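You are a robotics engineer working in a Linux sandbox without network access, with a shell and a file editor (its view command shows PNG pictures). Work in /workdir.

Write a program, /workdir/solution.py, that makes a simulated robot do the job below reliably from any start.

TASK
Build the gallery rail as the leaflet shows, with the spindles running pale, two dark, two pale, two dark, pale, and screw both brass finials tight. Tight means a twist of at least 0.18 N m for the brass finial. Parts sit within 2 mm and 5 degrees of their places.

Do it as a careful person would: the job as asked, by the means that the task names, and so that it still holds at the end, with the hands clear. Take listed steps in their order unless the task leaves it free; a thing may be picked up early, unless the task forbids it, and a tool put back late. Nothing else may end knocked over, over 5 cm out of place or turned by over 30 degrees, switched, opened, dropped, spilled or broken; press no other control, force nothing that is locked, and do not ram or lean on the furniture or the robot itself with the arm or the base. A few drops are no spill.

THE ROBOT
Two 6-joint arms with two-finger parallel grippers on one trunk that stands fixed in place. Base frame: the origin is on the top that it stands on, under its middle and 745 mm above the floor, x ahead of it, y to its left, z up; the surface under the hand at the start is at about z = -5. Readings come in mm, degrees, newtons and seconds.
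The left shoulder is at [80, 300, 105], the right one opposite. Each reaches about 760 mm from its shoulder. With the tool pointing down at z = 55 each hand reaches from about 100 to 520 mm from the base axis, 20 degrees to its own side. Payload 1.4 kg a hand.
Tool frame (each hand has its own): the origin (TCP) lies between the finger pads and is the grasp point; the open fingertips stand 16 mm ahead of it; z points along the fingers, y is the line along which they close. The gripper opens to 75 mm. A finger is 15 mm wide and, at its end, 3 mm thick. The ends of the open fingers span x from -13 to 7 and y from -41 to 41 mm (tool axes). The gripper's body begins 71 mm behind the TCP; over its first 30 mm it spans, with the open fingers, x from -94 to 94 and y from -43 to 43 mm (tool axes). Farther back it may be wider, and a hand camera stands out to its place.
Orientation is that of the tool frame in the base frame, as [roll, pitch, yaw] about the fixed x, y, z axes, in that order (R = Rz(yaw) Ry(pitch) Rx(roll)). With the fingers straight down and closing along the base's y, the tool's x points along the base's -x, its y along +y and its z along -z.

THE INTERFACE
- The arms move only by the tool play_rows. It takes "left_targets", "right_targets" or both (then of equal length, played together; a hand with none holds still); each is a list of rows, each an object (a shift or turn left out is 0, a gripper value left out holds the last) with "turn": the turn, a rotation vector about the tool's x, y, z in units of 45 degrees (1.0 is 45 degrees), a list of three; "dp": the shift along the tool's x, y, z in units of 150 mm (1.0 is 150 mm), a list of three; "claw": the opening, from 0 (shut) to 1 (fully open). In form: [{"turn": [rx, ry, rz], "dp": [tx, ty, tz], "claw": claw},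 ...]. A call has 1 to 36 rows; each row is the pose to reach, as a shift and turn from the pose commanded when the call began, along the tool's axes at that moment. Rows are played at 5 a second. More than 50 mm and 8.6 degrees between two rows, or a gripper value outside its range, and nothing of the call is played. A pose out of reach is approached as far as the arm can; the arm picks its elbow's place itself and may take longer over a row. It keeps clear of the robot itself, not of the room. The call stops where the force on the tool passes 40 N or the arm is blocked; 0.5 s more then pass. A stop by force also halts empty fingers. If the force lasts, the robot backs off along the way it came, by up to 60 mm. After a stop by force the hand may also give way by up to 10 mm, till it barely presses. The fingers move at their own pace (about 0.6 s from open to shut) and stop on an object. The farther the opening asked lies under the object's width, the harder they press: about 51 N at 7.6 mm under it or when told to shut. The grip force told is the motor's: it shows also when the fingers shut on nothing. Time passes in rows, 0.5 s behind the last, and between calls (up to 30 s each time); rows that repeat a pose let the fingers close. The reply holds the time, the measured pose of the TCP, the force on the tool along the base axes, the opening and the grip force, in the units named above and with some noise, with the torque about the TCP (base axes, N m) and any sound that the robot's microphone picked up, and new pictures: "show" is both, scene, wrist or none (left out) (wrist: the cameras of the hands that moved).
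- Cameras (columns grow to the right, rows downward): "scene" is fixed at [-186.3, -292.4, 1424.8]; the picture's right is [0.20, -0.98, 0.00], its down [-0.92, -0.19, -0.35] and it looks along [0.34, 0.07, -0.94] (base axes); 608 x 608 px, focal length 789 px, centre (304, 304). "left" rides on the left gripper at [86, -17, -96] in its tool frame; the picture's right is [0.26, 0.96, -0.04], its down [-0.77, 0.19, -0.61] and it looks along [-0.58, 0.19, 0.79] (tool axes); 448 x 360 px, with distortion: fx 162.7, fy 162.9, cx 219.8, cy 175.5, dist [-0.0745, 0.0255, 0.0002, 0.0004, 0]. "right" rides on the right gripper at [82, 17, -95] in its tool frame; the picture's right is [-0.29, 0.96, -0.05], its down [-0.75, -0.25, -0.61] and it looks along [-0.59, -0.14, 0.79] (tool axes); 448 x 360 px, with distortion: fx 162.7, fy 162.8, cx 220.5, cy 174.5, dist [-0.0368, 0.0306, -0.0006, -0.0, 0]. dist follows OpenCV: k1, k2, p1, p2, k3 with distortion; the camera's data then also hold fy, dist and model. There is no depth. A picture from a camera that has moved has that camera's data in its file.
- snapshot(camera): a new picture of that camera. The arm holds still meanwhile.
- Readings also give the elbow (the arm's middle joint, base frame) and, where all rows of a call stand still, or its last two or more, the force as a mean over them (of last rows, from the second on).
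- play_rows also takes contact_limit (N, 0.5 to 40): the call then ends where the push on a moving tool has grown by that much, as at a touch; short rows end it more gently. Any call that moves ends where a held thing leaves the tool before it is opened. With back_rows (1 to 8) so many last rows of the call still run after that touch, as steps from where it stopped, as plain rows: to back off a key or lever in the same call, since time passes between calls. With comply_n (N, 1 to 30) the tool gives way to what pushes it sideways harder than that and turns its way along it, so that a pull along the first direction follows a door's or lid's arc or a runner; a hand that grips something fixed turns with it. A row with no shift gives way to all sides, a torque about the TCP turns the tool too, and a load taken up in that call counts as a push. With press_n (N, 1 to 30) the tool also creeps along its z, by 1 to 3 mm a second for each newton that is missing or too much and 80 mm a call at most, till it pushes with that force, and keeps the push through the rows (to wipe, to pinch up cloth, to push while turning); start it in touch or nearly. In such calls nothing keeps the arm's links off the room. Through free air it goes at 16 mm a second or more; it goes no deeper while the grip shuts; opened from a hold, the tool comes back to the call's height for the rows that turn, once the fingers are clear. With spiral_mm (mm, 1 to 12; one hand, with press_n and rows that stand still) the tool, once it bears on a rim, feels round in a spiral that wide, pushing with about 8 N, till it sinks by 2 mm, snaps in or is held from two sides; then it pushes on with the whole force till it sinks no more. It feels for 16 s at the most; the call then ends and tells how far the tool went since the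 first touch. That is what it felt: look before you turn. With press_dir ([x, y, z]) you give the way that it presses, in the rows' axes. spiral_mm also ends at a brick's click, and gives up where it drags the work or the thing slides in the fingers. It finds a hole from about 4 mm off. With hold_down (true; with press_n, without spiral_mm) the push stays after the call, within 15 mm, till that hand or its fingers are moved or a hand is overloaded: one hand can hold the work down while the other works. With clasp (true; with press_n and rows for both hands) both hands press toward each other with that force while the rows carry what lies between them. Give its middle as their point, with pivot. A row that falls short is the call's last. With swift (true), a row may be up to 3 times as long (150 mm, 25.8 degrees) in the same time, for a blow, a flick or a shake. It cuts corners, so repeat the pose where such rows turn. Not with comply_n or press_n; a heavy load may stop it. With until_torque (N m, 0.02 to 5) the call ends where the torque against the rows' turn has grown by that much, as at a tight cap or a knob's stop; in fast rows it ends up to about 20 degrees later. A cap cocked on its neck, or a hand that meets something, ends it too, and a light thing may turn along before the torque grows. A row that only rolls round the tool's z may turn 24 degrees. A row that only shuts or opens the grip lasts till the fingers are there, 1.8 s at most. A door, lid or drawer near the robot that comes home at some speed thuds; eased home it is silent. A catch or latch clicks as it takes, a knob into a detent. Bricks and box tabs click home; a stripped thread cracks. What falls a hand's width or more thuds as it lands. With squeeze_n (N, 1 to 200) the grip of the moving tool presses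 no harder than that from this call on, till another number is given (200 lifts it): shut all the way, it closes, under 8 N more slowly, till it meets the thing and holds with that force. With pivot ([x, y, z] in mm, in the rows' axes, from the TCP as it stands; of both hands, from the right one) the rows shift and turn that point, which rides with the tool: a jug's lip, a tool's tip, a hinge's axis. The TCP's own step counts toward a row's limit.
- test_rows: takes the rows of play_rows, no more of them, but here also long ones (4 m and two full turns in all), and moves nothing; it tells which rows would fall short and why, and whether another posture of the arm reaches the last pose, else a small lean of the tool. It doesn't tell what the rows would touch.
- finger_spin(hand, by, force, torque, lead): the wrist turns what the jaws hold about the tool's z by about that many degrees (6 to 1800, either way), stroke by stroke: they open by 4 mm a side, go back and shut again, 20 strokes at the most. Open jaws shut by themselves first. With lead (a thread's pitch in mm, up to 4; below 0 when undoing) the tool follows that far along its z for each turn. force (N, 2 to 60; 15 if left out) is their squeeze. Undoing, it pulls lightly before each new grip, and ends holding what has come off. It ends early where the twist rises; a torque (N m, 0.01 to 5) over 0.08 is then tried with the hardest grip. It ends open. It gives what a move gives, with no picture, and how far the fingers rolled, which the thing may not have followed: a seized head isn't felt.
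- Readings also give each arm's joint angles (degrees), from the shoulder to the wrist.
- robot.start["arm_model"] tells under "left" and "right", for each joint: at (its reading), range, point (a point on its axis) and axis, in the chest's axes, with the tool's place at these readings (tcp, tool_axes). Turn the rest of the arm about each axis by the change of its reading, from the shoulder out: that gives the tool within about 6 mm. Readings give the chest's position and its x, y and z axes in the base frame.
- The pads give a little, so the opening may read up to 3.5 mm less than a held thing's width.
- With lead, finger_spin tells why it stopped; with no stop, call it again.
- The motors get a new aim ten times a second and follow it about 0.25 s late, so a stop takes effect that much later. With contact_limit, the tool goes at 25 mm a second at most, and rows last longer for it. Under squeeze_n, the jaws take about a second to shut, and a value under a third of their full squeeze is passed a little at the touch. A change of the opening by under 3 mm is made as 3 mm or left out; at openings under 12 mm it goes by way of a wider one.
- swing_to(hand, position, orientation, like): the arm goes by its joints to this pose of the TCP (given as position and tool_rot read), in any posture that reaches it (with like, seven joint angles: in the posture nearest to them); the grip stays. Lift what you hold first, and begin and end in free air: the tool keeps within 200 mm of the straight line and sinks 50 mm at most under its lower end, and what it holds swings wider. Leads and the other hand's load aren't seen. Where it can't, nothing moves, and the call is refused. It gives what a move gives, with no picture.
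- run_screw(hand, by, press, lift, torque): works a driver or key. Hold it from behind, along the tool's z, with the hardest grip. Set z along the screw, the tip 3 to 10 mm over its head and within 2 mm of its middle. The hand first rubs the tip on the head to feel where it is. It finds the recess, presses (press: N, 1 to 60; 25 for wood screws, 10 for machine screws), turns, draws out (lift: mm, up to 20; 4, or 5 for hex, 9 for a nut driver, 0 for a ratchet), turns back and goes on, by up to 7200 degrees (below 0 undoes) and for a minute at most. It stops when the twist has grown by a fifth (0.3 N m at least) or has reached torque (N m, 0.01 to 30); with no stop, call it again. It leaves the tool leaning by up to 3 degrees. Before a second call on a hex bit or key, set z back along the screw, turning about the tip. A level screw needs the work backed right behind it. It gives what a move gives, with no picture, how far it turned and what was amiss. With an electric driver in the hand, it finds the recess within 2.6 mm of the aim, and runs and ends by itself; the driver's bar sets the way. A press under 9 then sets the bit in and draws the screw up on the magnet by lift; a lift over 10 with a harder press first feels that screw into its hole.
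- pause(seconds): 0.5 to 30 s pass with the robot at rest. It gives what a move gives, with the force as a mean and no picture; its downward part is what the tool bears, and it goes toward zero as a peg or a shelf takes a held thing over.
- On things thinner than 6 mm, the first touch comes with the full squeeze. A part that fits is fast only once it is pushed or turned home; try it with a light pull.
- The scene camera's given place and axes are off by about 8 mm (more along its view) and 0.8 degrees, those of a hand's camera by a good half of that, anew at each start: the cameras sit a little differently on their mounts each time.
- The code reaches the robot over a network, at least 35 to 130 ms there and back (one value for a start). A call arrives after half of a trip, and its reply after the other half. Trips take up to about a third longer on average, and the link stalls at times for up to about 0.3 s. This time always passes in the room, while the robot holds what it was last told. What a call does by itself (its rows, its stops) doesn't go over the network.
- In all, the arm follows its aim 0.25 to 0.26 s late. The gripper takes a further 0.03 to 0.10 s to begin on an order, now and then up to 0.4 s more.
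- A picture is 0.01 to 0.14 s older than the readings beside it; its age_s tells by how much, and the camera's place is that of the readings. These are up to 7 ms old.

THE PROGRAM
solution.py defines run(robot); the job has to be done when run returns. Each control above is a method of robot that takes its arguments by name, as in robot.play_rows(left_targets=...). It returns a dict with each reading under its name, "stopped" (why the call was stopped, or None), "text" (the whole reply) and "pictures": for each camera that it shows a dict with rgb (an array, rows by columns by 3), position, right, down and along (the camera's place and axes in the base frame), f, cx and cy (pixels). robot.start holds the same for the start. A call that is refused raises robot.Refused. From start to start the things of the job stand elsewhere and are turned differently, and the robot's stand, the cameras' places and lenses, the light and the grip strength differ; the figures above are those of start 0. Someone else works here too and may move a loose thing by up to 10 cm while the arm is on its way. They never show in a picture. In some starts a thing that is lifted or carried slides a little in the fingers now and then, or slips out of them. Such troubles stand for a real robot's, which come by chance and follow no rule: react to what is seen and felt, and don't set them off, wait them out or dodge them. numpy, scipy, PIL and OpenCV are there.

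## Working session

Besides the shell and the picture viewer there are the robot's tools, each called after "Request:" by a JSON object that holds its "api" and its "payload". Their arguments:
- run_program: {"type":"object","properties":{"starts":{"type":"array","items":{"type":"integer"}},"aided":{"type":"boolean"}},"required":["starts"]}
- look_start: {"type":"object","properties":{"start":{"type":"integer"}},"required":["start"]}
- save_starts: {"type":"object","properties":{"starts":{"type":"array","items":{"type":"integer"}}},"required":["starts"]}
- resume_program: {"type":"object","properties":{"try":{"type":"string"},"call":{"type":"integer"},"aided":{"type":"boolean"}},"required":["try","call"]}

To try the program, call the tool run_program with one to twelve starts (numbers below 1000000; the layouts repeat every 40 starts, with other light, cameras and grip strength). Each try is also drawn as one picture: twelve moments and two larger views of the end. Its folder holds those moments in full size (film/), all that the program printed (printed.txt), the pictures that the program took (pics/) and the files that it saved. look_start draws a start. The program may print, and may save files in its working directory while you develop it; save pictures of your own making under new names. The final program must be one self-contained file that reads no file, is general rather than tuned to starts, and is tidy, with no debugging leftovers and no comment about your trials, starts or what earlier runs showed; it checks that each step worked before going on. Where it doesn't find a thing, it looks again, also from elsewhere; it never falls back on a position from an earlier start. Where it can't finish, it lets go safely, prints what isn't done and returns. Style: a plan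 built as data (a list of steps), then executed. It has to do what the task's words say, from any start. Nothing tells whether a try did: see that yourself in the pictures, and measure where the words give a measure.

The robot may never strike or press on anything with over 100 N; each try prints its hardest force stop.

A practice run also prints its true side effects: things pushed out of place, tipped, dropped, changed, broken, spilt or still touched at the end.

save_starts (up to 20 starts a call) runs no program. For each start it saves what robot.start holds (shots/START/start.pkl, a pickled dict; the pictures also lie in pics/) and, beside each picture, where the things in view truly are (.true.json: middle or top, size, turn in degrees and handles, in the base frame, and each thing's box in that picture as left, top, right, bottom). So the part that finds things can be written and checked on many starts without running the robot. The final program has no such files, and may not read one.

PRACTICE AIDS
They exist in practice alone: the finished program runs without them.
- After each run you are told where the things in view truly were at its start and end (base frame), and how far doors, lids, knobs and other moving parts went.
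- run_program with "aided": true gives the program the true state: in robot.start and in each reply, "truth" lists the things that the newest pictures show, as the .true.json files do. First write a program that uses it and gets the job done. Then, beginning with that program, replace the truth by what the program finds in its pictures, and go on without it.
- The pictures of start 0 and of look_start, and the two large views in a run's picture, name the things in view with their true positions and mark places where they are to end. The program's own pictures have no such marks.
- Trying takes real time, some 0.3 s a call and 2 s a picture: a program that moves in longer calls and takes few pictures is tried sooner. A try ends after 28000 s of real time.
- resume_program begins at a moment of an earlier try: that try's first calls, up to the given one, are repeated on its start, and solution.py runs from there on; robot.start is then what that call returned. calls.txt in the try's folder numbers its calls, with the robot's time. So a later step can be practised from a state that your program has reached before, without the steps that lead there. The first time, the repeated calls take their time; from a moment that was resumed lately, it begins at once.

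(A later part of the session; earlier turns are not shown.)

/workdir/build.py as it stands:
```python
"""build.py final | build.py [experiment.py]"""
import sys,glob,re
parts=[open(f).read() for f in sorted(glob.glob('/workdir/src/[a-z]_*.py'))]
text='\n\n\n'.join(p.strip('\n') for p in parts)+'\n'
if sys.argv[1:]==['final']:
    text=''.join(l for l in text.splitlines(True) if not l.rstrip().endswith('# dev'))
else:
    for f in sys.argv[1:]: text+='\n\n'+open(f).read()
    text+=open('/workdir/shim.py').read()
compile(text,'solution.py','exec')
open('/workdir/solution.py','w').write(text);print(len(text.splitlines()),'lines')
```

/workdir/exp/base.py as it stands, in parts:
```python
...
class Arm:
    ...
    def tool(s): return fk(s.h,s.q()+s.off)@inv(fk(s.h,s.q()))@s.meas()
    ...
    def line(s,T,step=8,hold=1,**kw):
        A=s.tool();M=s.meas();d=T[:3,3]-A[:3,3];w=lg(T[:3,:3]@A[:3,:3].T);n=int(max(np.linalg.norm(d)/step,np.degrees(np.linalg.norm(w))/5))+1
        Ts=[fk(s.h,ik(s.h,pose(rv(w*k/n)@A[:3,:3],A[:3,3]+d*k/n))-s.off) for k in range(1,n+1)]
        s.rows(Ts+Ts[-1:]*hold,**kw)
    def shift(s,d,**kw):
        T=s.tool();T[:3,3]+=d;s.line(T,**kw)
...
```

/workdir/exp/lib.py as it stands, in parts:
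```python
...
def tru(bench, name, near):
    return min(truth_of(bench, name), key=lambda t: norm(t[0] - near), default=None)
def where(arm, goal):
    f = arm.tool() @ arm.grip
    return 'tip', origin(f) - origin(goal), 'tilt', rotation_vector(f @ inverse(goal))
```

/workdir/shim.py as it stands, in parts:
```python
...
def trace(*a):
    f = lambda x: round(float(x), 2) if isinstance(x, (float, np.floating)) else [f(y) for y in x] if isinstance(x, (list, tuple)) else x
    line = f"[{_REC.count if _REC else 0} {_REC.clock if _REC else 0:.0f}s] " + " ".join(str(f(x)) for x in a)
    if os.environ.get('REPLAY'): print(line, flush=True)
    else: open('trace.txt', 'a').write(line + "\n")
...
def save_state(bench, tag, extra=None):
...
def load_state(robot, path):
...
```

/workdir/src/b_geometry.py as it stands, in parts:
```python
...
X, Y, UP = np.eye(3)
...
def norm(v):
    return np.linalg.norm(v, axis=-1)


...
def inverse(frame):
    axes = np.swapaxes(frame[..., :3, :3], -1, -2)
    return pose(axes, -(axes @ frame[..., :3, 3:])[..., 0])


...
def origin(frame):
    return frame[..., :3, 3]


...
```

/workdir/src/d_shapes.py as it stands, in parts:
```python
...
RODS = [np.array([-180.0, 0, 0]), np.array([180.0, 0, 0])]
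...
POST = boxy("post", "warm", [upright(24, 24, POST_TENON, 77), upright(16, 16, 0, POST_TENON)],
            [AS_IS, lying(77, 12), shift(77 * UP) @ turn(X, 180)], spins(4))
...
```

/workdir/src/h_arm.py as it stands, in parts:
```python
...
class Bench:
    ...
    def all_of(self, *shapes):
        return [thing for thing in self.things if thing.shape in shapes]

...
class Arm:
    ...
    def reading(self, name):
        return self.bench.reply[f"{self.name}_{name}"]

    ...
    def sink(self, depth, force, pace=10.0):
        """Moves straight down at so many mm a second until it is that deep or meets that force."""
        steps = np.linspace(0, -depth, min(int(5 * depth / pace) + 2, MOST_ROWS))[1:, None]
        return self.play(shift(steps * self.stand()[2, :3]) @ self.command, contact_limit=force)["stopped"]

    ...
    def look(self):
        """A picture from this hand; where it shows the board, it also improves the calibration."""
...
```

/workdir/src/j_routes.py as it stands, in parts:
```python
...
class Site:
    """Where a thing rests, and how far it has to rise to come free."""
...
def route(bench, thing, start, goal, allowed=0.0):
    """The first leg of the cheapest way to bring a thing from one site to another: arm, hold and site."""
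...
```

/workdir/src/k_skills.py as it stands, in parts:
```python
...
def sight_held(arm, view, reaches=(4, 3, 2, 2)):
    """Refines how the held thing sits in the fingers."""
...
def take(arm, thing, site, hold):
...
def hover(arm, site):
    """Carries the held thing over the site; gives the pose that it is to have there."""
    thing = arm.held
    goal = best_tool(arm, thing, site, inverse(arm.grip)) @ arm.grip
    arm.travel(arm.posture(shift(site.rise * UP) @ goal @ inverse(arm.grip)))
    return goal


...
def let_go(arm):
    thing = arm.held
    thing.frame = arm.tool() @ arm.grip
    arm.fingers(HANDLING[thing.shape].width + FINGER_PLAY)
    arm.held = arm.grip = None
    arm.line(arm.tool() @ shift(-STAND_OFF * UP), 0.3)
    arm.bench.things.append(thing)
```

```bash
cd /workdir && cat src/j_routes.py src/k_skills.py exp/lib.py exp/x1.py; ls -la runs/014_start9 runs/013_start9 | head -50; ls shots/0 shots/0/pics; cat dev.py rv.py plantest.py
```

```text
# ----------------------------------------------------------------------------- choosing grips

STAND_OFF, FINGER_PLAY = 55.0, 11.0


@dataclass
class Handling:
    """The ways to hold a kind of thing."""
    holds: np.ndarray           # tool frames in the thing's frame
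    costs: np.ndarray
    width: float                # what the gripper reads on it


def handling(spots, leans, short, width, leaning_cost=1 / 20):
    """Holds at these points of a thing; a negative lean brings the camera down, for a good view."""
    choices = list(itertools.product(spots, leans))
    holds = np.array([shift(spot) @ TOOL_DOWN @ turn(Y, lean) @ shift(-short * UP) for spot, lean in choices])
    costs = [abs(lean + 10) * leaning_cost * (2 if lean > 0 else 1) + norm(spot - spots[0]) / 20 for spot, lean in choices]
    return Handling(holds, np.array(costs), width)


HANDLING = {
    SPINDLE: handling([66 * UP], (-60, -45, -30, -15, 0, 12), 0, 13.2),
    POST: handling([58 * UP], (-90, -60, -45, -30, -15, 0, 15, 30), 3, 23.5),
    RAIL: handling([np.array([along, 0, 20.0]) for along in (0, -30, 30, -60, 60)], (-20, -10, 0, 10), 0, 25.4),
    FINIAL: handling([20.5 * UP], (-90, -65, -50, -40, -20, 0, 20, 40, 65, 90), 7, 25.5, leaning_cost=0),
}


@dataclass
class Site:
    """Where a thing rests, and how far it has to rise to come free."""
    frame: np.ndarray
    rise: float = 25.0


def strain(postures):
    """A cost for postures with joints near their ends."""
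    room = np.minimum(postures - JOINT_LOW - JOINT_RESERVE, JOINT_HIGH - postures)
    return (np.maximum(1 - room / (15, 15, 25, 12, 25, 25), 0) ** 2).sum(-1) * 3


def access(arm, thing, site, holds, leeway=0):
    """What it costs the arm to take or put the thing there, for each of its twins and each hold."""
    tools = site.frame @ thing.shape.twins[:, None] @ holds
    stations = [tools, tools @ shift(-STAND_OFF / 2 * UP), tools @ shift(-STAND_OFF * UP), shift(site.rise * UP) @ tools]
    postures = arm.posture(np.array(stations))
    good = in_range(postures, 2 - leeway).all(0) & (tools[..., 2, 2] < -0.25)
    costs = np.full(good.shape, np.inf)
    if good.any():
        room = arm.room(HANDLING[thing.shape].width + FINGER_PLAY, without=[thing])
        gaps = room.clearance(arm.true(postures[:, good].reshape(-1, 6))).reshape(len(stations), -1)
        tightness = np.where(gaps.min(0) > 1 - leeway, 4 / np.maximum(gaps, 1).min(0) + 10 / np.maximum(gaps[2:], 1).min(0), np.inf)
        costs[good] = tightness + strain(postures[:, good]).max(0) + np.abs(postures[0][good][:, 5]) / 200
    return costs


def options(bench, thing, site):
    """The least cost of each hold for each arm."""
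    return np.array([access(arm, thing, site, HANDLING[thing.shape].holds).min(0) for arm in bench.arms])


def resting_places(bench, thing, count):
    """Free places where the thing can be put down between two grips."""
    if thing.shape is SPINDLE:
        seats = [shift(hole - SPINDLE_TENON * UP) for hole in HOLES]
        taken = np.array([origin(each.frame) for each in bench.all_of(SPINDLE)] + [origin(thing.frame)])
        return [Site(seat, SPINDLE_TENON + 12) for seat in seats if norm(taken - origin(seat)).min() > 10]
    spots = strewn(bench, 40 * count)
    base = place(bench.calibration.board(), spots[:, :3])
    reach = np.minimum(*(norm((base - shoulder(side))[:, :2]) for side in SIDES.values()))
    spots = spots[(reach > 220) & (reach < 430) & (base[:, 0] > 130) & (np.abs(base[:, 1]) < 560)]
    stances = thing.shape.stances[:2]
    frames = flat(spots) @ np.array([stances[number % len(stances)] for number in range(len(spots))])
    points = place(frames, thing.shape.balls[:, :3])
    gaps = np.min([part.distance(points).min(-1) for each in bench.but(thing) for part in each.boxes()], 0)
    return [Site(frame) for frame in frames[gaps > (35 if thing.shape is RAIL else 60)][:count]]


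def route(bench, thing, start, goal, allowed=0.0):
    """The first leg of the cheapest way to bring a thing from one site to another: arm, hold and site."""
    costs = HANDLING[thing.shape].costs
    here, there = options(bench, thing, start) + costs, options(bench, thing, goal) + costs + allowed
    legs = [((here + there).min(), here + there, goal)]
    if legs[0][0] > 12:
        sites = resting_places(bench, thing, 40)
        middles = [options(bench, thing, site) + costs / 2 for site in sites]
        onward = np.array([(middle + there).min() for middle in middles])
        for site, middle, rest in zip(sites, middles, onward):
            detours = [(middle + other).min() + further + 8 for other, further in zip(middles, onward)]
            legs.append(((here + middle).min() + min(rest, *detours) + 8, here + middle, site))
    total, choices, site = min(legs, key=lambda leg: leg[0])
    if not np.isfinite(total):
        raise Trouble(f"no arm can bring the {thing.shape.name} to its place")
    arm, hold = np.unravel_index(choices.argmin(), choices.shape)
    trace("route", thing.shape.name, total, bench.arms[arm].name, hold, "direct" if site is goal else origin(site.frame))  # dev
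    return bench.arms[arm], HANDLING[thing.shape].holds[hold], site

# ----------------------------------------------------------------------------- taking and putting

IN_HAND = looseness((0.8, 1.0, 2), (1.5, 1.5, 1.5))


def best_tool(arm, thing, site, hold):
    """The tool pose that suits the arm best among those for this hold."""
    costs = access(arm, thing, site, hold[None], leeway=3)[:, 0]
    if not np.isfinite(costs.min()):
        raise Trouble(f"the {arm.name} hand cannot get at the {thing.shape.name}")
    tools = site.frame @ thing.shape.twins @ hold
    return tools[(costs + effort(arm.joints, arm.posture(tools)) / 600).argmin()]


def widest_opening(arm, thing, tool):
    """How far the fingers may open around the thing without touching its neighbours."""
    width = HANDLING[thing.shape].width
    postures = arm.true(arm.posture(tool @ shift(np.linspace(0, -STAND_OFF, 5)[:, None] * UP)))
    openings = width + np.array([24, 19, 15, FINGER_PLAY])
    gaps = [min(arm.room(opening, without=[thing]).clearance(postures).min(), 6) for opening in openings]
    return openings[np.argmax(gaps + openings / 5)]


def sight_resting(view, bench, thing):
    """The fit of a resting thing near where it is thought to be."""
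    prior = looseness((0.5, 0.5, 3), (4, 4, 1.5))
    level = flat([*thing.middle()[:2], TABLE, 0])
    result = fit([view], thing.shape, level, prior, bench.but(thing), (6, 4, 3, 2, 2), inverse(level) @ thing.frame)
    result.frame = result.frame @ inverse(level) @ thing.frame
    return result


def sight_held(arm, view, reaches=(4, 3, 2, 2)):
    """Refines how the held thing sits in the fingers."""
    tool = arm.tool(view.joints)
    result = fit([view], arm.held.shape, tool, IN_HAND, [], reaches, arm.first_grip)
    trace("in hand", result.matched, result.share, difference(tool, result.frame))  # dev
    if result.share > 0.5:
        arm.grip = inverse(tool) @ result.frame @ arm.first_grip
    return result.share > 0.5


def take(arm, thing, site, hold):
    bench, width = arm.bench, HANDLING[thing.shape].width
    tool = best_tool(arm, thing, site, hold)
    opening, relative = widest_opening(arm, thing, tool), inverse(thing.frame) @ tool
    arm.travel(arm.posture(tool @ shift(-STAND_OFF * UP)), opening)
    for distance in (22, 0):
        result = sight_resting(arm.look(), bench, thing)
        trace("sight", thing.shape.name, result.matched, result.share, origin(result.frame) - origin(thing.frame))  # dev
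        if result.share > 0.5:
            thing.frame = result.frame
        tool = thing.frame @ relative
        if arm.line(tool @ shift(-distance * UP), 0.25, contact_limit=10):
            raise Trouble(f"the hand met something on its way to the {thing.shape.name}")
    arm.settle(tool, 1.0, 2)
    arm.fingers(0)
    trace("gripped", arm.opening, difference(tool, arm.tool()))  # dev
    arm.held, arm.grip = thing, inverse(arm.tool()) @ thing.frame
    arm.grip[1, 3] -= origin(arm.grip @ shift(origin(relative)))[1]
    arm.first_grip = arm.grip
    bench.things.remove(thing)
    arm.line(shift(site.rise * UP) @ arm.tool(), 0.25)
    sight_held(arm, arm.look())


def hover(arm, site):
    """Carries the held thing over the site; gives the pose that it is to have there."""
    thing = arm.held
    goal = best_tool(arm, thing, site, inverse(arm.grip)) @ arm.grip
    arm.travel(arm.posture(shift(site.rise * UP) @ goal @ inverse(arm.grip)))
    return goal


def aim(arm, frame, within=0.6, tries=3):
    """Brings the held thing to a pose, by eye."""
    for _ in range(tries):
        sight_held(arm, arm.look(), (3, 3, 2, 2))
        miss = difference(arm.tool() @ arm.grip, frame)
        trace("aim", miss)  # dev
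        if norm(miss[3:5]) < within and abs(miss[5]) < 1.5:
            return
        arm.line(frame @ inverse(arm.grip), 0.25)
        arm.settle(frame @ inverse(arm.grip), within)


def let_go(arm):
    thing = arm.held
    thing.frame = arm.tool() @ arm.grip
    arm.fingers(HANDLING[thing.shape].width + FINGER_PLAY)
    arm.held = arm.grip = None
    arm.line(arm.tool() @ shift(-STAND_OFF * UP), 0.3)
    arm.bench.things.append(thing)
def brief(reply, arm):
    return {k: v for k, v in reply.items() if k not in ('pictures', 'text', 'truth') and not any(w in k for w in ('elbow', 'chest', 'joint', 'position', 'tool_rot', 'grasp', 'clock'))
            and not k.startswith(arm.other.name)}
def tru(bench, name, near):
    return min(truth_of(bench, name), key=lambda t: norm(t[0] - near), default=None)
def where(arm, goal):
    f = arm.tool() @ arm.grip
    return 'tip', origin(f) - origin(goal), 'tilt', rotation_vector(f @ inverse(goal))
def run(robot):
    bench = Bench(robot)
    survey(bench)
    save_state(bench, 'survey')
    for k in (7, 6, 5, 4, 3, 2, 1, 0):
        thing = max([t for t in bench.all_of(SPINDLE) if not t.label], key=lambda t: t.frame[0, 3])
        start, site = Site(thing.frame, 27), Site(shift(HOLES[k] - 15 * UP), 27)
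        arm, hold, _ = route(bench, thing, start, site)
        take(arm, thing, start, hold)
        goal = hover(arm, site)
        sight_held(arm, arm.look())
        for attempt in range(6):
            target = shift(20 * UP) @ goal
            for _ in range(4):
                arm.line(target @ inverse(arm.grip), 0.25)
                sight_held(arm, arm.look())
                trace('aim', *where(arm, goal))
                if norm((origin(arm.tool() @ arm.grip) - origin(goal))[:2]) < 0.7: break
            stopped = arm.sink(origin(arm.tool() @ arm.grip)[2] + 15 + 2, 9)
            force = arm.reading('contact_force')
            sight_held(arm, arm.look())
            trace('SUNK', stopped and stopped[:20], force, *where(arm, goal), tru(bench, 'spindle', origin(goal)))
            if origin(arm.tool() @ arm.grip)[2] < -4: break
        stopped = arm.sink(origin(arm.tool() @ arm.grip)[2] + 15 + 8, 14)
        force = arm.reading('contact_force')
        sight_held(arm, arm.look())
        trace('PUSHED', stopped and stopped[:20], force, *where(arm, goal), tru(bench, 'spindle', origin(goal)))
        let_go(arm); thing.label = 'in'
        arm.look()
        trace('released', tru(bench, 'spindle', origin(goal)))
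        save_state(bench, 'spindle')
runs/013_start9:
total 1316
drwxr-xr-x  2 agent agent    4096 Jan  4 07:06 .
drwxr-xr-x 22 agent agent    4096 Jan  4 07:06 ..
-rw-r--r--  1 agent agent    4915 Jan  1  1970 calls.txt
-rw-r--r--  1 agent agent 1158168 Jan  1  1970 film.png
-rw-r--r--  1 agent agent       0 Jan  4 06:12 printed.txt
-rw-r--r--  1 agent agent   74334 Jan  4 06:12 solution.py
-rw-r--r--  1 agent agent   79305 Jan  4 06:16 state_237.pkl
-rw-r--r--  1 agent agent    8485 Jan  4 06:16 trace.txt

runs/014_start9:
total 1720
drwxr-xr-x  2 agent agent    4096 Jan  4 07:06 .
drwxr-xr-x 22 agent agent    4096 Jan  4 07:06 ..
-rw-r--r--  1 agent agent    5662 Jan  1  1970 calls.txt
-rw-r--r--  1 agent agent 1096806 Jan  1  1970 film.png
-rw-r--r--  1 agent agent       0 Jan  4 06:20 printed.txt
-rw-r--r--  1 agent agent   77908 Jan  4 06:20 solution.py
-rw-r--r--  1 agent agent   48922 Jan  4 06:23 state_117.pkl
-rw-r--r--  1 agent agent   53601 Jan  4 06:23 state_142.pkl
-rw-r--r--  1 agent agent   58121 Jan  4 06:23 state_169.pkl
-rw-r--r--  1 agent agent   62653 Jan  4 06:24 state_194.pkl
-rw-r--r--  1 agent agent   67191 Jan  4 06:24 state_220.pkl
-rw-r--r--  1 agent agent   71714 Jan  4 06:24 state_245.pkl
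-rw-r--r--  1 agent agent   76243 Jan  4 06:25 state_270.pkl
-rw-r--r--  1 agent agent   40265 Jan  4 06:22 state_66.pkl
-rw-r--r--  1 agent agent   44399 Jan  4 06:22 state_90.pkl
-rw-r--r--  1 agent agent   20950 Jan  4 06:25 trace.txt
shots/0:
pics
start.pkl

shots/0/pics:
000_left.json
000_left.png
000_left.true.json
000_right.json
000_right.png
000_right.true.json
000_scene.json
000_scene.png
000_scene.true.json
from PIL import Image,ImageDraw
import numpy as np,pickle
np.set_printoptions(suppress=True,linewidth=200,precision=2)
def sheet(ims,cols,out='v/a.png',labels=None):
    ims=[i if isinstance(i,Image.Image) else Image.fromarray(np.asarray(i).astype(np.uint8)) for i in ims]
    w=max(i.width for i in ims);h=max(i.height for i in ims)
    W=Image.new('RGB',(w*cols,h*((len(ims)+cols-1)//cols)))
    for k,i in enumerate(ims):
        W.paste(i,((k%cols)*w,(k//cols)*h))
        if labels: ImageDraw.Draw(W).text(((k%cols)*w+3,(k//cols)*h+3),str(labels[k]),fill=(255,255,0))
    W.save(out)
def zoom(rgb,box,s,gamma=1):
    a=(255*(np.asarray(rgb)/255.)**gamma).astype(np.uint8)
    i=Image.fromarray(a).crop(box);return i.resize((int(i.width*s),int(i.height*s)),Image.BICUBIC)
def load(*fs):
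    g={}
    for f in fs: exec(open(f).read(),g)
    return g
def rect(c,F,ur,vr,s,step=20,gamma=.6):
    """picture on the plane z=0 of frame F; u to the right, v up"""
    u=np.arange(ur[0],ur[1],1/s);v=np.arange(vr[1],vr[0],-1/s);U,V=np.meshgrid(u,v)
    P=np.stack([U,V,0*U],-1)@F[:3,:3].T+F[:3,3]
    import cv2
    m=c.proj(P).astype(np.float32)
    o=cv2.remap(c.rgb,m[...,0],m[...,1],cv2.INTER_CUBIC)
    im=Image.fromarray((255*(o/255.)**gamma).astype(np.uint8));d=ImageDraw.Draw(im)
    for a in range(int(np.ceil(ur[0]/step))*step,int(ur[1]),step):
        d.text(((a-ur[0])*s+2,0),str(a),fill=(255,255,0))
        for b in range(int(np.ceil(vr[0]/step))*step,int(vr[1]),step):
            x,y=(a-ur[0])*s,(vr[1]-b)*s;d.ellipse([x-1.2,y-1.2,x+1.2,y+1.2],fill=(255,0,0) if a and b else (0,255,255))
    for b in range(int(np.ceil(vr[0]/step))*step,int(vr[1]),step): d.text((0,(vr[1]-b)*s-5),str(b),fill=(255,255,0))
    return im
import glob as _g
def mods(upto='z'):
    import types,sys
    m=types.ModuleType('sol');sys.modules['sol']=m
    for f in sorted(_g.glob('/workdir/src/[a-z]_*.py')):
        if f.split('/')[-1][0]<=upto: exec(compile(open(f).read(),f,'exec'),m.__dict__)
    return m.__dict__
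def overlay(view,items,s=2,crop=None,gamma=.8,others=()):
    """items: (shape, frame)"""
    import sys;G=sys.modules['sol'].__dict__
    a=np.clip(view.rgb,0,255).copy();a[view.blind>0]=a[view.blind>0]*.7+[0,0,40]
    im=Image.fromarray((255*(a/255.)**gamma).astype(np.uint8))
    if crop is not None:
        c=view.project(np.array(crop[0],float));box=(int(c[0]-crop[1]),int(c[1]-crop[1]),int(c[0]-crop[1])+2*crop[1],int(c[1]-crop[1])+2*crop[1]);im=im.crop(box);o=np.array(box[:2])
    else: o=np.zeros(2)
    im=im.resize((int(im.width*s),int(im.height*s)),Image.BICUBIC);d=ImageDraw.Draw(im)
    for k,(sh,F) in enumerate(items):
        p,n=view.outline(sh,F)
        if sh.marks: p=np.vstack([p,view.rims(sh,F)[0]])
        P=G['place'](F,p);hid=view.hidden(P,others)
        for (x,y),h in zip((view.project(P)-o+.5)*s,hid): d.rectangle([x-.6,y-.6,x+.6,y+.6],fill=(90,90,255) if h else (255,0,255))
    return im
"""rv.py run first last [scale] [half] [shape]: draw the recorded fits between those calls"""
from dev import *
import replay,sys
globals().update({k:v for k,v in mods().items() if k!='__name__'})
def views_of(f):
    out=[]
    for p,F,b,c in f['views']:
        v=View(p,F);v.blind=np.unpackbits(b)[:v.blind.size].reshape(v.blind.shape);out.append(v)
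    return out
def others_of(f): return [Thing(globals()[n],F) for n,F in f['others'] if n]
def refit(f,**k):
    a=dict(views=views_of(f),shape=globals()[f['shape']],guess=f['guess'],prior=f['prior'],others=others_of(f),reaches=f['reaches'],stance=f['stance']);a.update(k);return fit(**a)
if __name__=='__main__':
    run,a,b=sys.argv[1],int(sys.argv[2]),int(sys.argv[3]);s=float(sys.argv[4]) if len(sys.argv)>4 else 3;half=int(sys.argv[5]) if len(sys.argv)>5 else 70
    ims=[];lab=[]
    for f in replay.log(run)['fits']:
        if a<=f['call']<=b and f['shape'] and (f['shape']==sys.argv[6] if len(sys.argv)>6 else f['shape']!='BOARD_TOP'):
            sh=globals()[f['shape']];F=f['frame']@f['stance'];c=place(F,[sh.middle])[0]
            ims.append(overlay(views_of(f)[0],[(sh,F),(BOARD_TOP,AS_IS)],s,(c,half) if half else None,others=others_of(f)));lab.append(f"{f['call']} {sh.name} {f['matched']} {f['share']:.2f}")
    n=int(1700//ims[0].width);k=max(1,-(-len(ims)//(3*n)));sheet(ims[::k],min(n,len(ims)),labels=lab[::k])
from dev import *
import json,types,sys,time
globals().update({k:v for k,v in mods().items() if k!='__name__'})
LOG=[]
sys.modules['sol'].trace=lambda *a:LOG.append(a);sys.modules['sol'].seen=lambda v:0
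DB=pickle.load(open('db.pkl','rb'))
def world(s):
    st=pickle.load(open(f'shots/{s}/start.pkl','rb'));b=Bench(types.SimpleNamespace(start=st));b.calibration.values[:4]=DB[s]['board']
    b.things=[Thing(BOARD,AS_IS),Thing(CLAMPS,AS_IS)]+[Thing(ROD,shift(r)) for r in RODS];z=DB[s]['board'][2]-28
    for t in DB[s]['things']:
        n=t['name'];c=np.array(t['centre']);F=b.base()@flat([c[0],c[1],z,t['yaw']])
        if n=='spindle block':
            b.things+=[Thing(SPINDLE_BLOCK,F)]+[Thing(SPINDLE,F@shift(h)) for h in BLOCK_HOLES]
        if n=='top rail': b.things.append(Thing(RAIL,F))
        if n=='gallery post': b.things.append(Thing(POST,F@POST.stances[t['tilt']>45]))
        if n=='brass finial': b.things.append(Thing(FINIAL,F@FINIAL.stances[0]))
        if n=='post block': b.things.append(Thing(POST_BLOCK,F@POST_BLOCK.stances[0 if t['tilt']<45 else 1]))
        if 'leaflet' in n: b.things.append(Thing(LEAFLET,F@shift((0,-96,0))@LEAFLET.stances[0]))
    return b
def bring(b,t,goal,rise,allowed=0.):
    out=''
    start=Site(t.frame,rise)
    for k in range(4):
        try: arm,hold,site=route(b,t,start,goal,allowed)
        except Trouble: out+='FAIL';t.frame=goal.frame;break
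        l=LOG[-1];lean=np.degrees(np.arctan2(*(inverse(TOOL_DOWN)@hold)[[0,2],2]))
        out+=f'{l[3][0]}{lean:.0f}'+(f'({l[2]:.0f})' if l[2]>12 else '')+('' if site is goal else '>');t.frame=site.frame;start=site
        if site is goal: break
    return out
if __name__=='__main__':
  for s in (map(int,sys.argv[1:]) if sys.argv[1:] else range(40)):
    t0=time.time();b=world(s);o=[]
    sp=sorted(b.all_of(SPINDLE),key=lambda t:-t.frame[0,3])
    for t,h in zip(sp,HOLES[::-1]): o.append(bring(b,t,Site(shift(h-15*UP),27),27))
    o.append('|')
    for t,r in zip(b.all_of(POST),RODS): o.append(bring(b,t,Site(shift(r-17*UP),112),25))
    o.append('|');o.append(bring(b,b.all_of(RAIL)[0],Site(shift(60*UP),35),40));o.append('|')
    for t,r in zip(b.all_of(FINIAL),RODS): o.append(bring(b,t,Site(shift(r+80*UP),15),25))
    print(s,' '.join(o),f'{time.time()-t0:.0f}s',flush=True)
```

View /workdir/runs/014_start9/film.png

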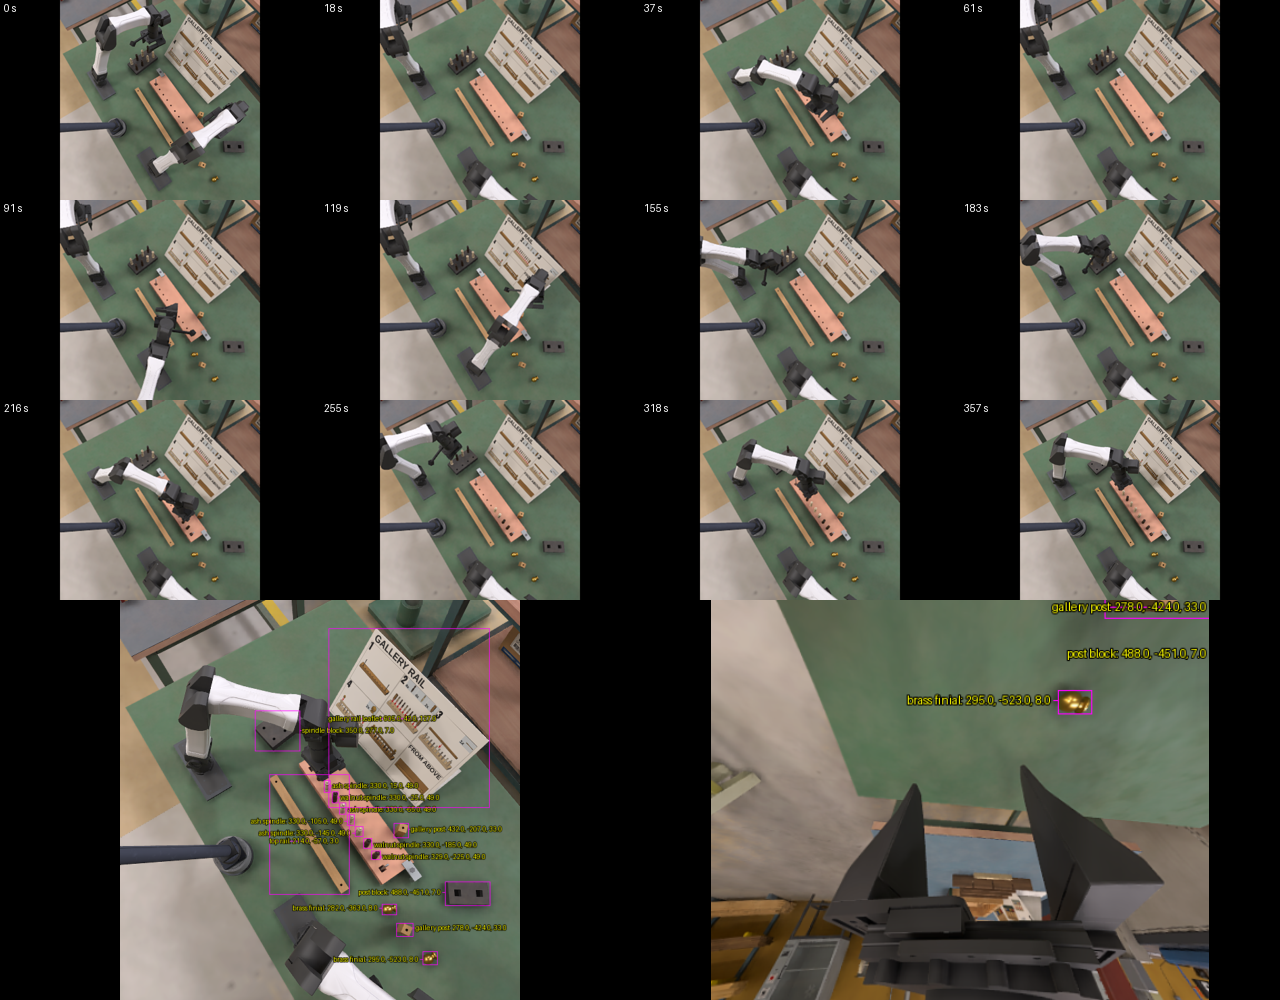

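```bash
cd /workdir && cat shots/9/pics/000_scene.true.json | head -c 3500; echo; tail -20 runs/014_start9/calls.txt; cat replay.py; ls pics v
```

```text
{"time_s": 0.0, "things": [{"name": "ash spindle", "centre": [418.0, 261.0, 45.0], "size": [16.0, 16.0, 83.0], "yaw": -145.0, "tilt": 0, "foot_top_z": [4.0, 87.0], "box": [279, 155, 287, 177]}, {"name": "walnut spindle", "centre": [331.0, 249.0, 45.0], "size": [16.0, 16.0, 83.0], "yaw": -55.0, "tilt": 0, "foot_top_z": [4.0, 87.0], "box": [245, 181, 255, 202]}, {"name": "walnut spindle", "centre": [288.0, 244.0, 45.0], "size": [16.0, 16.0, 83.0], "yaw": -119.0, "tilt": 0, "foot_top_z": [4.0, 87.0], "box": [227, 194, 238, 215]}, {"name": "ash spindle", "centre": [368.0, 305.0, 45.0], "size": [16.0, 16.0, 83.0], "yaw": 48.0, "tilt": 0, "foot_top_z": [4.0, 87.0], "box": [246, 151, 256, 173]}, {"name": "ash spindle", "centre": [281.0, 293.0, 45.0], "size": [16.0, 16.0, 83.0], "yaw": 54.0, "tilt": 0, "foot_top_z": [4.0, 87.0], "box": [212, 177, 223, 198]}, {"name": "walnut spindle", "centre": [412.0, 310.0, 45.0], "size": [16.0, 16.0, 83.0], "yaw": -163.0, "tilt": 0, "foot_top_z": [4.0, 87.0], "box": [263, 138, 270, 161]}, {"name": "walnut spindle", "centre": [325.0, 299.0, 45.0], "size": [16.0, 16.0, 83.0], "yaw": -108.0, "tilt": 0, "foot_top_z": [4.0, 87.0], "box": [229, 164, 239, 186]}, {"name": "ash spindle", "centre": [375.0, 255.0, 45.0], "size": [16.0, 16.0, 83.0], "yaw": -154.0, "tilt": 0, "foot_top_z": [4.0, 87.0], "box": [262, 168, 271, 189]}, {"name": "gallery post", "centre": [278.0, -424.0, 33.0], "size": [24.0, 24.0, 77.0], "yaw": -60.0, "tilt": 0, "foot_top_z": [-5.0, 72.0], "box": [420, 491, 445, 511]}, {"name": "gallery post", "centre": [432.0, -207.0, 33.0], "size": [24.0, 24.0, 77.0], "yaw": -142.0, "tilt":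 0, "foot_top_z": [-5.0, 72.0], "box": [416, 339, 438, 361]}, {"name": "top rail", "centre": [214.0, -57.0, 3.0], "size": [400.0, 26.0, 16.0], "yaw": 88.0, "tilt": 0, "foot_top_z": [-5.0, 11.0], "box": [227, 265, 344, 447]}, {"name": "brass finial", "centre": [295.0, -523.0, 8.0], "size": [26.0, 26.0, 34.0], "yaw": -8.0, "tilt": 90, "foot_top_z": [-5.0, 21.0], "box": [460, 534, 482, 554]}, {"name": "brass finial", "centre": [282.0, -363.0, 8.0], "size": [26.0, 26.0, 34.0], "yaw": -25.0, "tilt": 90, "foot_top_z": [-5.0, 21.0]}, {"name": "spindle block", "centre": [350.0, 277.0, 7.0], "size": [90.0, 176.0, 24.0], "yaw": -83.0, "tilt": 0, "foot_top_z": [-5.0, 19.0], "box": [205, 150, 298, 229]}, {"name": "post block", "centre": [488.0, -451.0, 7.0], "size": [110.0, 60.0, 24.0], "yaw": -35.0, "tilt": 0, "foot_top_z": [-5.0, 19.0], "box": [494, 428, 562, 464]}, {"name": "gallery rail leaflet", "centre": [605.0, 42.0, 127.0], "size": [420.0, 193.0, 265.0], "yaw": -86.0, "tilt": 0, "foot_top_z": [-5.0, 260.0], "box": [317, 43, 561, 315]}]}
251 339.1 s play_rows
252 340.4 s play_rows
253 340.5 s snapshot
254 343.9 s play_rows
255 344.0 s snapshot
256 345.1 s play_rows
257 345.2 s snapshot
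258 346.1 s play_rows
259 346.2 s snapshot
260 347.1 s play_rows
261 347.2 s snapshot
262 348.0 s play_rows
263 348.1 s snapshot
264 351.2 s play_rows
265 351.3 s snapshot
266 353.0 s play_rows
267 353.1 s snapshot
268 354.6 s play_rows
269 356.4 s play_rows
270 356.6 s snapshot
"""replay(run_dir) runs solution.py against the recorded replies"""
import os,sys,types,pickle,glob
os.environ['REPLAY']='1'
class End(BaseException): pass
class Fake:
    class Refused(Exception): pass
    def __init__(s,D,first=0,last=None): s.start=D['start'];s.log=D['log'][:last];s.i=first
    def __getattr__(s,name):
        def call(**kw):
            if s.i>=len(s.log): raise End()
            n,k,r=s.log[s.i];s.i+=1
            if n!=name: print('DIVERGED',s.i,n,name);raise End()
            if isinstance(r,str): raise s.Refused(r)
            return r
        return call
def module():
    m=types.ModuleType('sol');sys.modules['sol']=m
    exec(compile(open('/workdir/solution.py').read(),'/workdir/solution.py','exec'),m.__dict__);return m.__dict__
def log(run): return pickle.load(open(glob.glob(f'/workdir/runs/{run}/log.pkl' if 'start' in str(run) else f'/workdir/runs/{int(run):03d}_*/log.pkl')[0],'rb'))
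def replay(run,G=None,first=0,last=None):
    G=G or module()
    try: G['run'](Fake(log(run),first,last))
    except End: pass
    return G
if __name__=='__main__': replay(sys.argv[1])
pics:

v:
a.png
b.png
m0.png
m10.png
m20.png
sight_010_start31.pkl
sight_011_start9.pkl
sight_013_start26.pkl
sight_013_start9.pkl
```

```bash
cd /workdir && cat > exp/x4.py <<'EOF'
def run(robot):
    bench, _ = load_state(robot, '/workdir/runs/014_start9/state_270.pkl')
    for k in (1, 0):
        thing = min([t for t in bench.all_of(POST) if not t.label], key=lambda t: -t.frame[0, 3])
        start, site = Site(thing.frame, 25), Site(shift(RODS[k] - 17 * UP), 116)
        arm, hold, to = route(bench, thing, start, site)
        trace('hold', hold, to is site)
        if to is not site: break
        take(arm, thing, start, hold)
        goal = hover(arm, site)
        sight_held(arm, arm.look())
        for attempt in range(6):
            target = shift(109 * UP) @ goal
            for _ in range(4):
                arm.line(target @ inverse(arm.grip), 0.25)
                sight_held(arm, arm.look())
                trace('aim', *where(arm, goal), tru(bench, 'post', origin(goal)))
                if norm((origin(arm.tool() @ arm.grip) - origin(goal))[:2]) < 0.7: break
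            stopped = arm.sink(20, 9)
            force = arm.reading('contact_force')
            sight_held(arm, arm.look())
            trace('SUNK', stopped and stopped[:20], force, *where(arm, goal), tru(bench, 'post', origin(goal)))
            if origin(arm.tool() @ arm.grip)[2] < 81: break
        for z in (40, 4, -22):
            stopped = arm.sink(origin(arm.tool() @ arm.grip)[2] - z, 12, 20)
            force = arm.reading('contact_force')
            sight_held(arm, arm.look())
            trace('PUSHED', stopped and stopped[:20], force, *where(arm, goal), tru(bench, 'post', origin(goal)))
        let_go(arm); thing.label = 'in'
        arm.look()
        trace('released', tru(bench, 'post', origin(goal)))
        save_state(bench, 'post')
EOF
python build.py exp/lib.py exp/x4.py
```

```text
1585 lines
```

Request:
{"api": "resume_program", "payload": {"try": "014_start9", "call": 270, "aided": true}}

```text
start 9: the program ran to its end; ended at 419 s after 54 calls; force stops 0; side effects: none; picture: runs/015_start9/film.png
truly, at the start (base frame, mm): ash spindle middle [418.0, 261.0, 45.0], turned -145.0 degrees; walnut spindle middle [331.0, 249.0, 45.0], turned -55.0 degrees; walnut spindle middle [288.0, 244.0, 45.0], turned -119.0 degrees; ash spindle middle [368.0, 305.0, 45.0], turned 48.0 degrees; ash spindle middle [281.0, 293.0, 45.0], turned 54.0 degrees; walnut spindle middle [412.0, 310.0, 45.0], turned -163.0 degrees; walnut spindle middle [325.0, 299.0, 45.0], turned -108.0 degrees; ash spindle middle [375.0, 255.0, 45.0], turned -154.0 degrees; gallery post middle [278.0, -424.0, 33.0], turned -60.0 degrees; gallery post middle [432.0, -207.0, 33.0], turned -142.0 degrees; top rail middle [214.0, -57.0, 3.0],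 turned 88.0 degrees; brass finial middle [295.0, -523.0, 8.0], turned -8.0 degrees; brass finial middle [282.0, -363.0, 8.0], turned -25.0 degrees; spindle block middle [350.0, 277.0, 7.0], turned -83.0 degrees; post block middle [488.0, -451.0, 7.0], turned -35.0 degrees; gallery rail leaflet middle [605.0, 42.0, 127.0], turned -86.0 degrees
truly, at the end (base frame, mm): ash spindle middle [330.0, -105.0, 49.0], turned 147.0 degrees; walnut spindle middle [330.0, -185.0, 49.0], turned -122.0 degrees; walnut spindle middle [329.0, -225.0, 49.0], turned 141.0 degrees; ash spindle middle [330.0, 15.0, 49.0], turned -49.0 degrees; ash spindle middle [330.0, -65.0, 49.0], turned -42.0 degrees; walnut spindle middle [331.0, 55.0, 49.0], turned 113.0 degrees; walnut spindle middle [330.0, -25.0, 49.0], turned 154.0 degrees; ash spindle middle [330.0, -145.0, 49.0], turned 121.0 degrees; gallery post middle [329.0, -265.0, 44.0], turned 1.0 degrees; gallery post middle [331.0, 95.0, 44.0], turned -1.0 degrees; top rail middle [214.0, -57.0, 3.0], turned 88.0 degrees; brass finial middle [295.0, -523.0, 8.0], turned -8.0 degrees; brass finial middle [282.0, -363.0, 8.0], turned -25.0 degrees; spindle block middle [350.0, 277.0, 7.0], turned -83.0 degrees; gallery rail leaflet middle [605.0, 42.0, 127.0], turned -86.0 degrees
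```

```bash
cd /workdir && grep -v "board " runs/015_start9/trace.txt | cut -c1-230; ls runs/015_start9; python rv.py 15 270 330 3 90
```

```text
[270 0s] route post 2.53 right 4 direct
[270 0s] hold [[-0.97  0.    0.26 -0.78]
 [ 0.    1.    0.    0.  ]
 [-0.26  0.   -0.97 60.9 ]
 [ 0.    0.    0.    1.  ]] True
[273 363s] sight post 98 0.94 [ 1.8   0.77 -2.93]
[275 366s] sight post 111 0.87 [-0.55 -0.83  1.99]
[277 368s] gripped 23.3 [ 0.11 -0.14 -0.03  0.12 -0.06  0.01]
[279 370s] in hand 72 1.0 [-0.51  0.28  0.42 -0.1   0.07 -0.5 ]
[281 372s] in hand 60 0.85 [ 0.44 -0.23  0.23  0.33  0.77 -0.05]
[283 373s] in hand 57 0.81 [ 0.35 -0.36 -0.42  0.08  0.76  0.28]
[283 373s] aim tip [ -1.32   1.22 110.77] tilt [ 0.31 -0.41  0.92] [array([118.67, 104.82,   7.7 ]), 0, -142.0]
[285 374s] in hand 67 0.93 [ 0.3   0.22 -0.29 -0.    0.75 -0.17]
[285 374s] aim tip [ -0.1   -0.95 109.39] tilt [-0.59 -0.34  0.11] [array([118.67, 104.83,   7.7 ]), 0, -142.0]
[287 375s] in hand 70 0.96 [ 0.39  0.78  0.06 -0.08  0.78 -0.24]
[287 375s] aim tip [  0.05  -0.6  108.32] tilt [-1.08 -0.03 -0.26] [array([118.65, 104.85,   7.7 ]), 0, -142.0]
[289 378s] in hand 64 0.9 [ 0.44  0.4  -0.23  0.1   0.85 -0.74]
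[289 378s] SUNK None [1.1, 0.1, 1.3] tip [ 0.86  0.45 88.39] tilt [-0.32 -0.08 -0.17] [array([118.65, 104.84,   7.71]), 0, -142.0]
[291 381s] in hand 67 0.93 [-0.19 -0.08 -0.23  0.57  0.27 -1.05]
[291 381s] PUSHED None [1.5, -0.3, 0.7] tip [ 0.21  0.81 57.99] tilt [ 0.38  0.6  -0.03] [array([178.25,   2.77,  77.65]), 1, -1.0]
[293 383s] in hand 72 0.99 [-0.6  -0.63 -0.69  1.28  0.05 -1.67]
[293 383s] PUSHED None [1.0, 1.3, 0.4] tip [-0.3   1.3  25.16] tilt [1.6  1.08 0.67] [array([178.24,   2.8 ,  43.6 ]), 1, 0.0]
[295 385s] in hand 54 0.74 [-0.3   0.37 -0.38  1.36  0.2  -2.13]
[295 385s] PUSHED stopped in row 6 (ri [-1.0, -1.0, -0.5] tip [-0.41 -0.13 15.78] tilt [0.29 0.79 0.36] [array([178.24,   2.8 ,  34.6 ]), 1, 0.0]
[298 389s] released [array([178.24,   2.8 ,  18.6 ]), 0, 1.0]
[298 389s] state post
[298 389s] route post 5.91 right 3 direct
[298 389s] hold [[-0.87  0.    0.5  -1.5 ]
 [ 0.    1.    0.    0.  ]
 [-0.5   0.   -0.87 60.6 ]
 [ 0.    0.    0.    1.  ]] True
[300 391s] sight post 92 0.98 [-0.88  3.52 -1.64]
[302 393s] sight post 108 1.0 [ 2.04 -0.15  1.48]
[305 397s] gripped 23.3 [-0.01  0.06 -0.08 -0.46  0.55 -0.63]
[307 398s] in hand 83 0.99 [ 0.3   0.15 -0.04  0.44  0.15 -1.59]
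[309 403s] in hand 75 0.88 [-0.57 -0.49 -1.57  0.71  0.18 -1.57]
[311 404s] in hand 76 0.89 [-0.58 -0.09 -1.59  0.58  0.19 -1.58]
[311 404s] aim tip [  2.24   2.14 105.9 ] tilt [-0.55 -0.9  -0.18] [array([-178.81,    1.26,  123.55]), 1, -2.0]
[313 405s] in hand 78 0.92 [-0.68 -0.   -1.52  0.48  0.07 -1.67]
[313 405s] aim tip [  0.58  -0.12 106.74] tilt [-0.43 -0.5  -0.03] [array([-179.84,    0.28,  124.49]), 1, -2.0]
[315 408s] in hand 78 0.91 [-0.88  0.22 -1.66  0.33  0.09 -1.85]
[315 408s] SUNK None [1.4, 3.1, -0.3] tip [-1.1  -0.23 87.79] tilt [-0.35 -0.43  0.24] [array([-181.86,   -0.73,  105.46]), 1, -1.0]
[317 410s] in hand 76 0.89 [-0.51  0.27 -1.29  0.7   0.31 -2.72]
[317 410s] PUSHED None [0.6, -0.4, -0.1] tip [-0.69 -1.17 56.78] tilt [-0.23 -0.5  -0.17] [array([-181.88,   -1.72,   74.42]), 1, -1.0]
[319 413s] in hand 32 0.38 [-0.9   0.15  1.    1.21 -1.15 -1.76]
[319 413s] PUSHED None [1.4, 1.3, 0.5] tip [-0.84 -0.87 22.03] tilt [-0.17 -0.3  -0.15] [array([-181.91,   -1.71,   40.34]), 0, -1.0]
[321 415s] in hand 49 0.56 [-0.83  0.54  0.74  1.4  -0.72 -2.48]
[321 415s] PUSHED None [1.9, 0.0, 2.3] tip [-0.91 -0.94 -0.01] tilt [-1.09 -0.03 -1.57] [array([-181.91,   -1.71,   18.29]), 0, -1.0]
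[324 418s] released [array([-181.9 ,   -0.72,   18.32]), 0, -1.0]
[324 418s] state post
[324 418s] real 274 cpu 2
calls.txt
film
film.png
log.pkl
pics
printed.txt
solution.py
state_298.pkl
state_324.pkl
trace.txt
```

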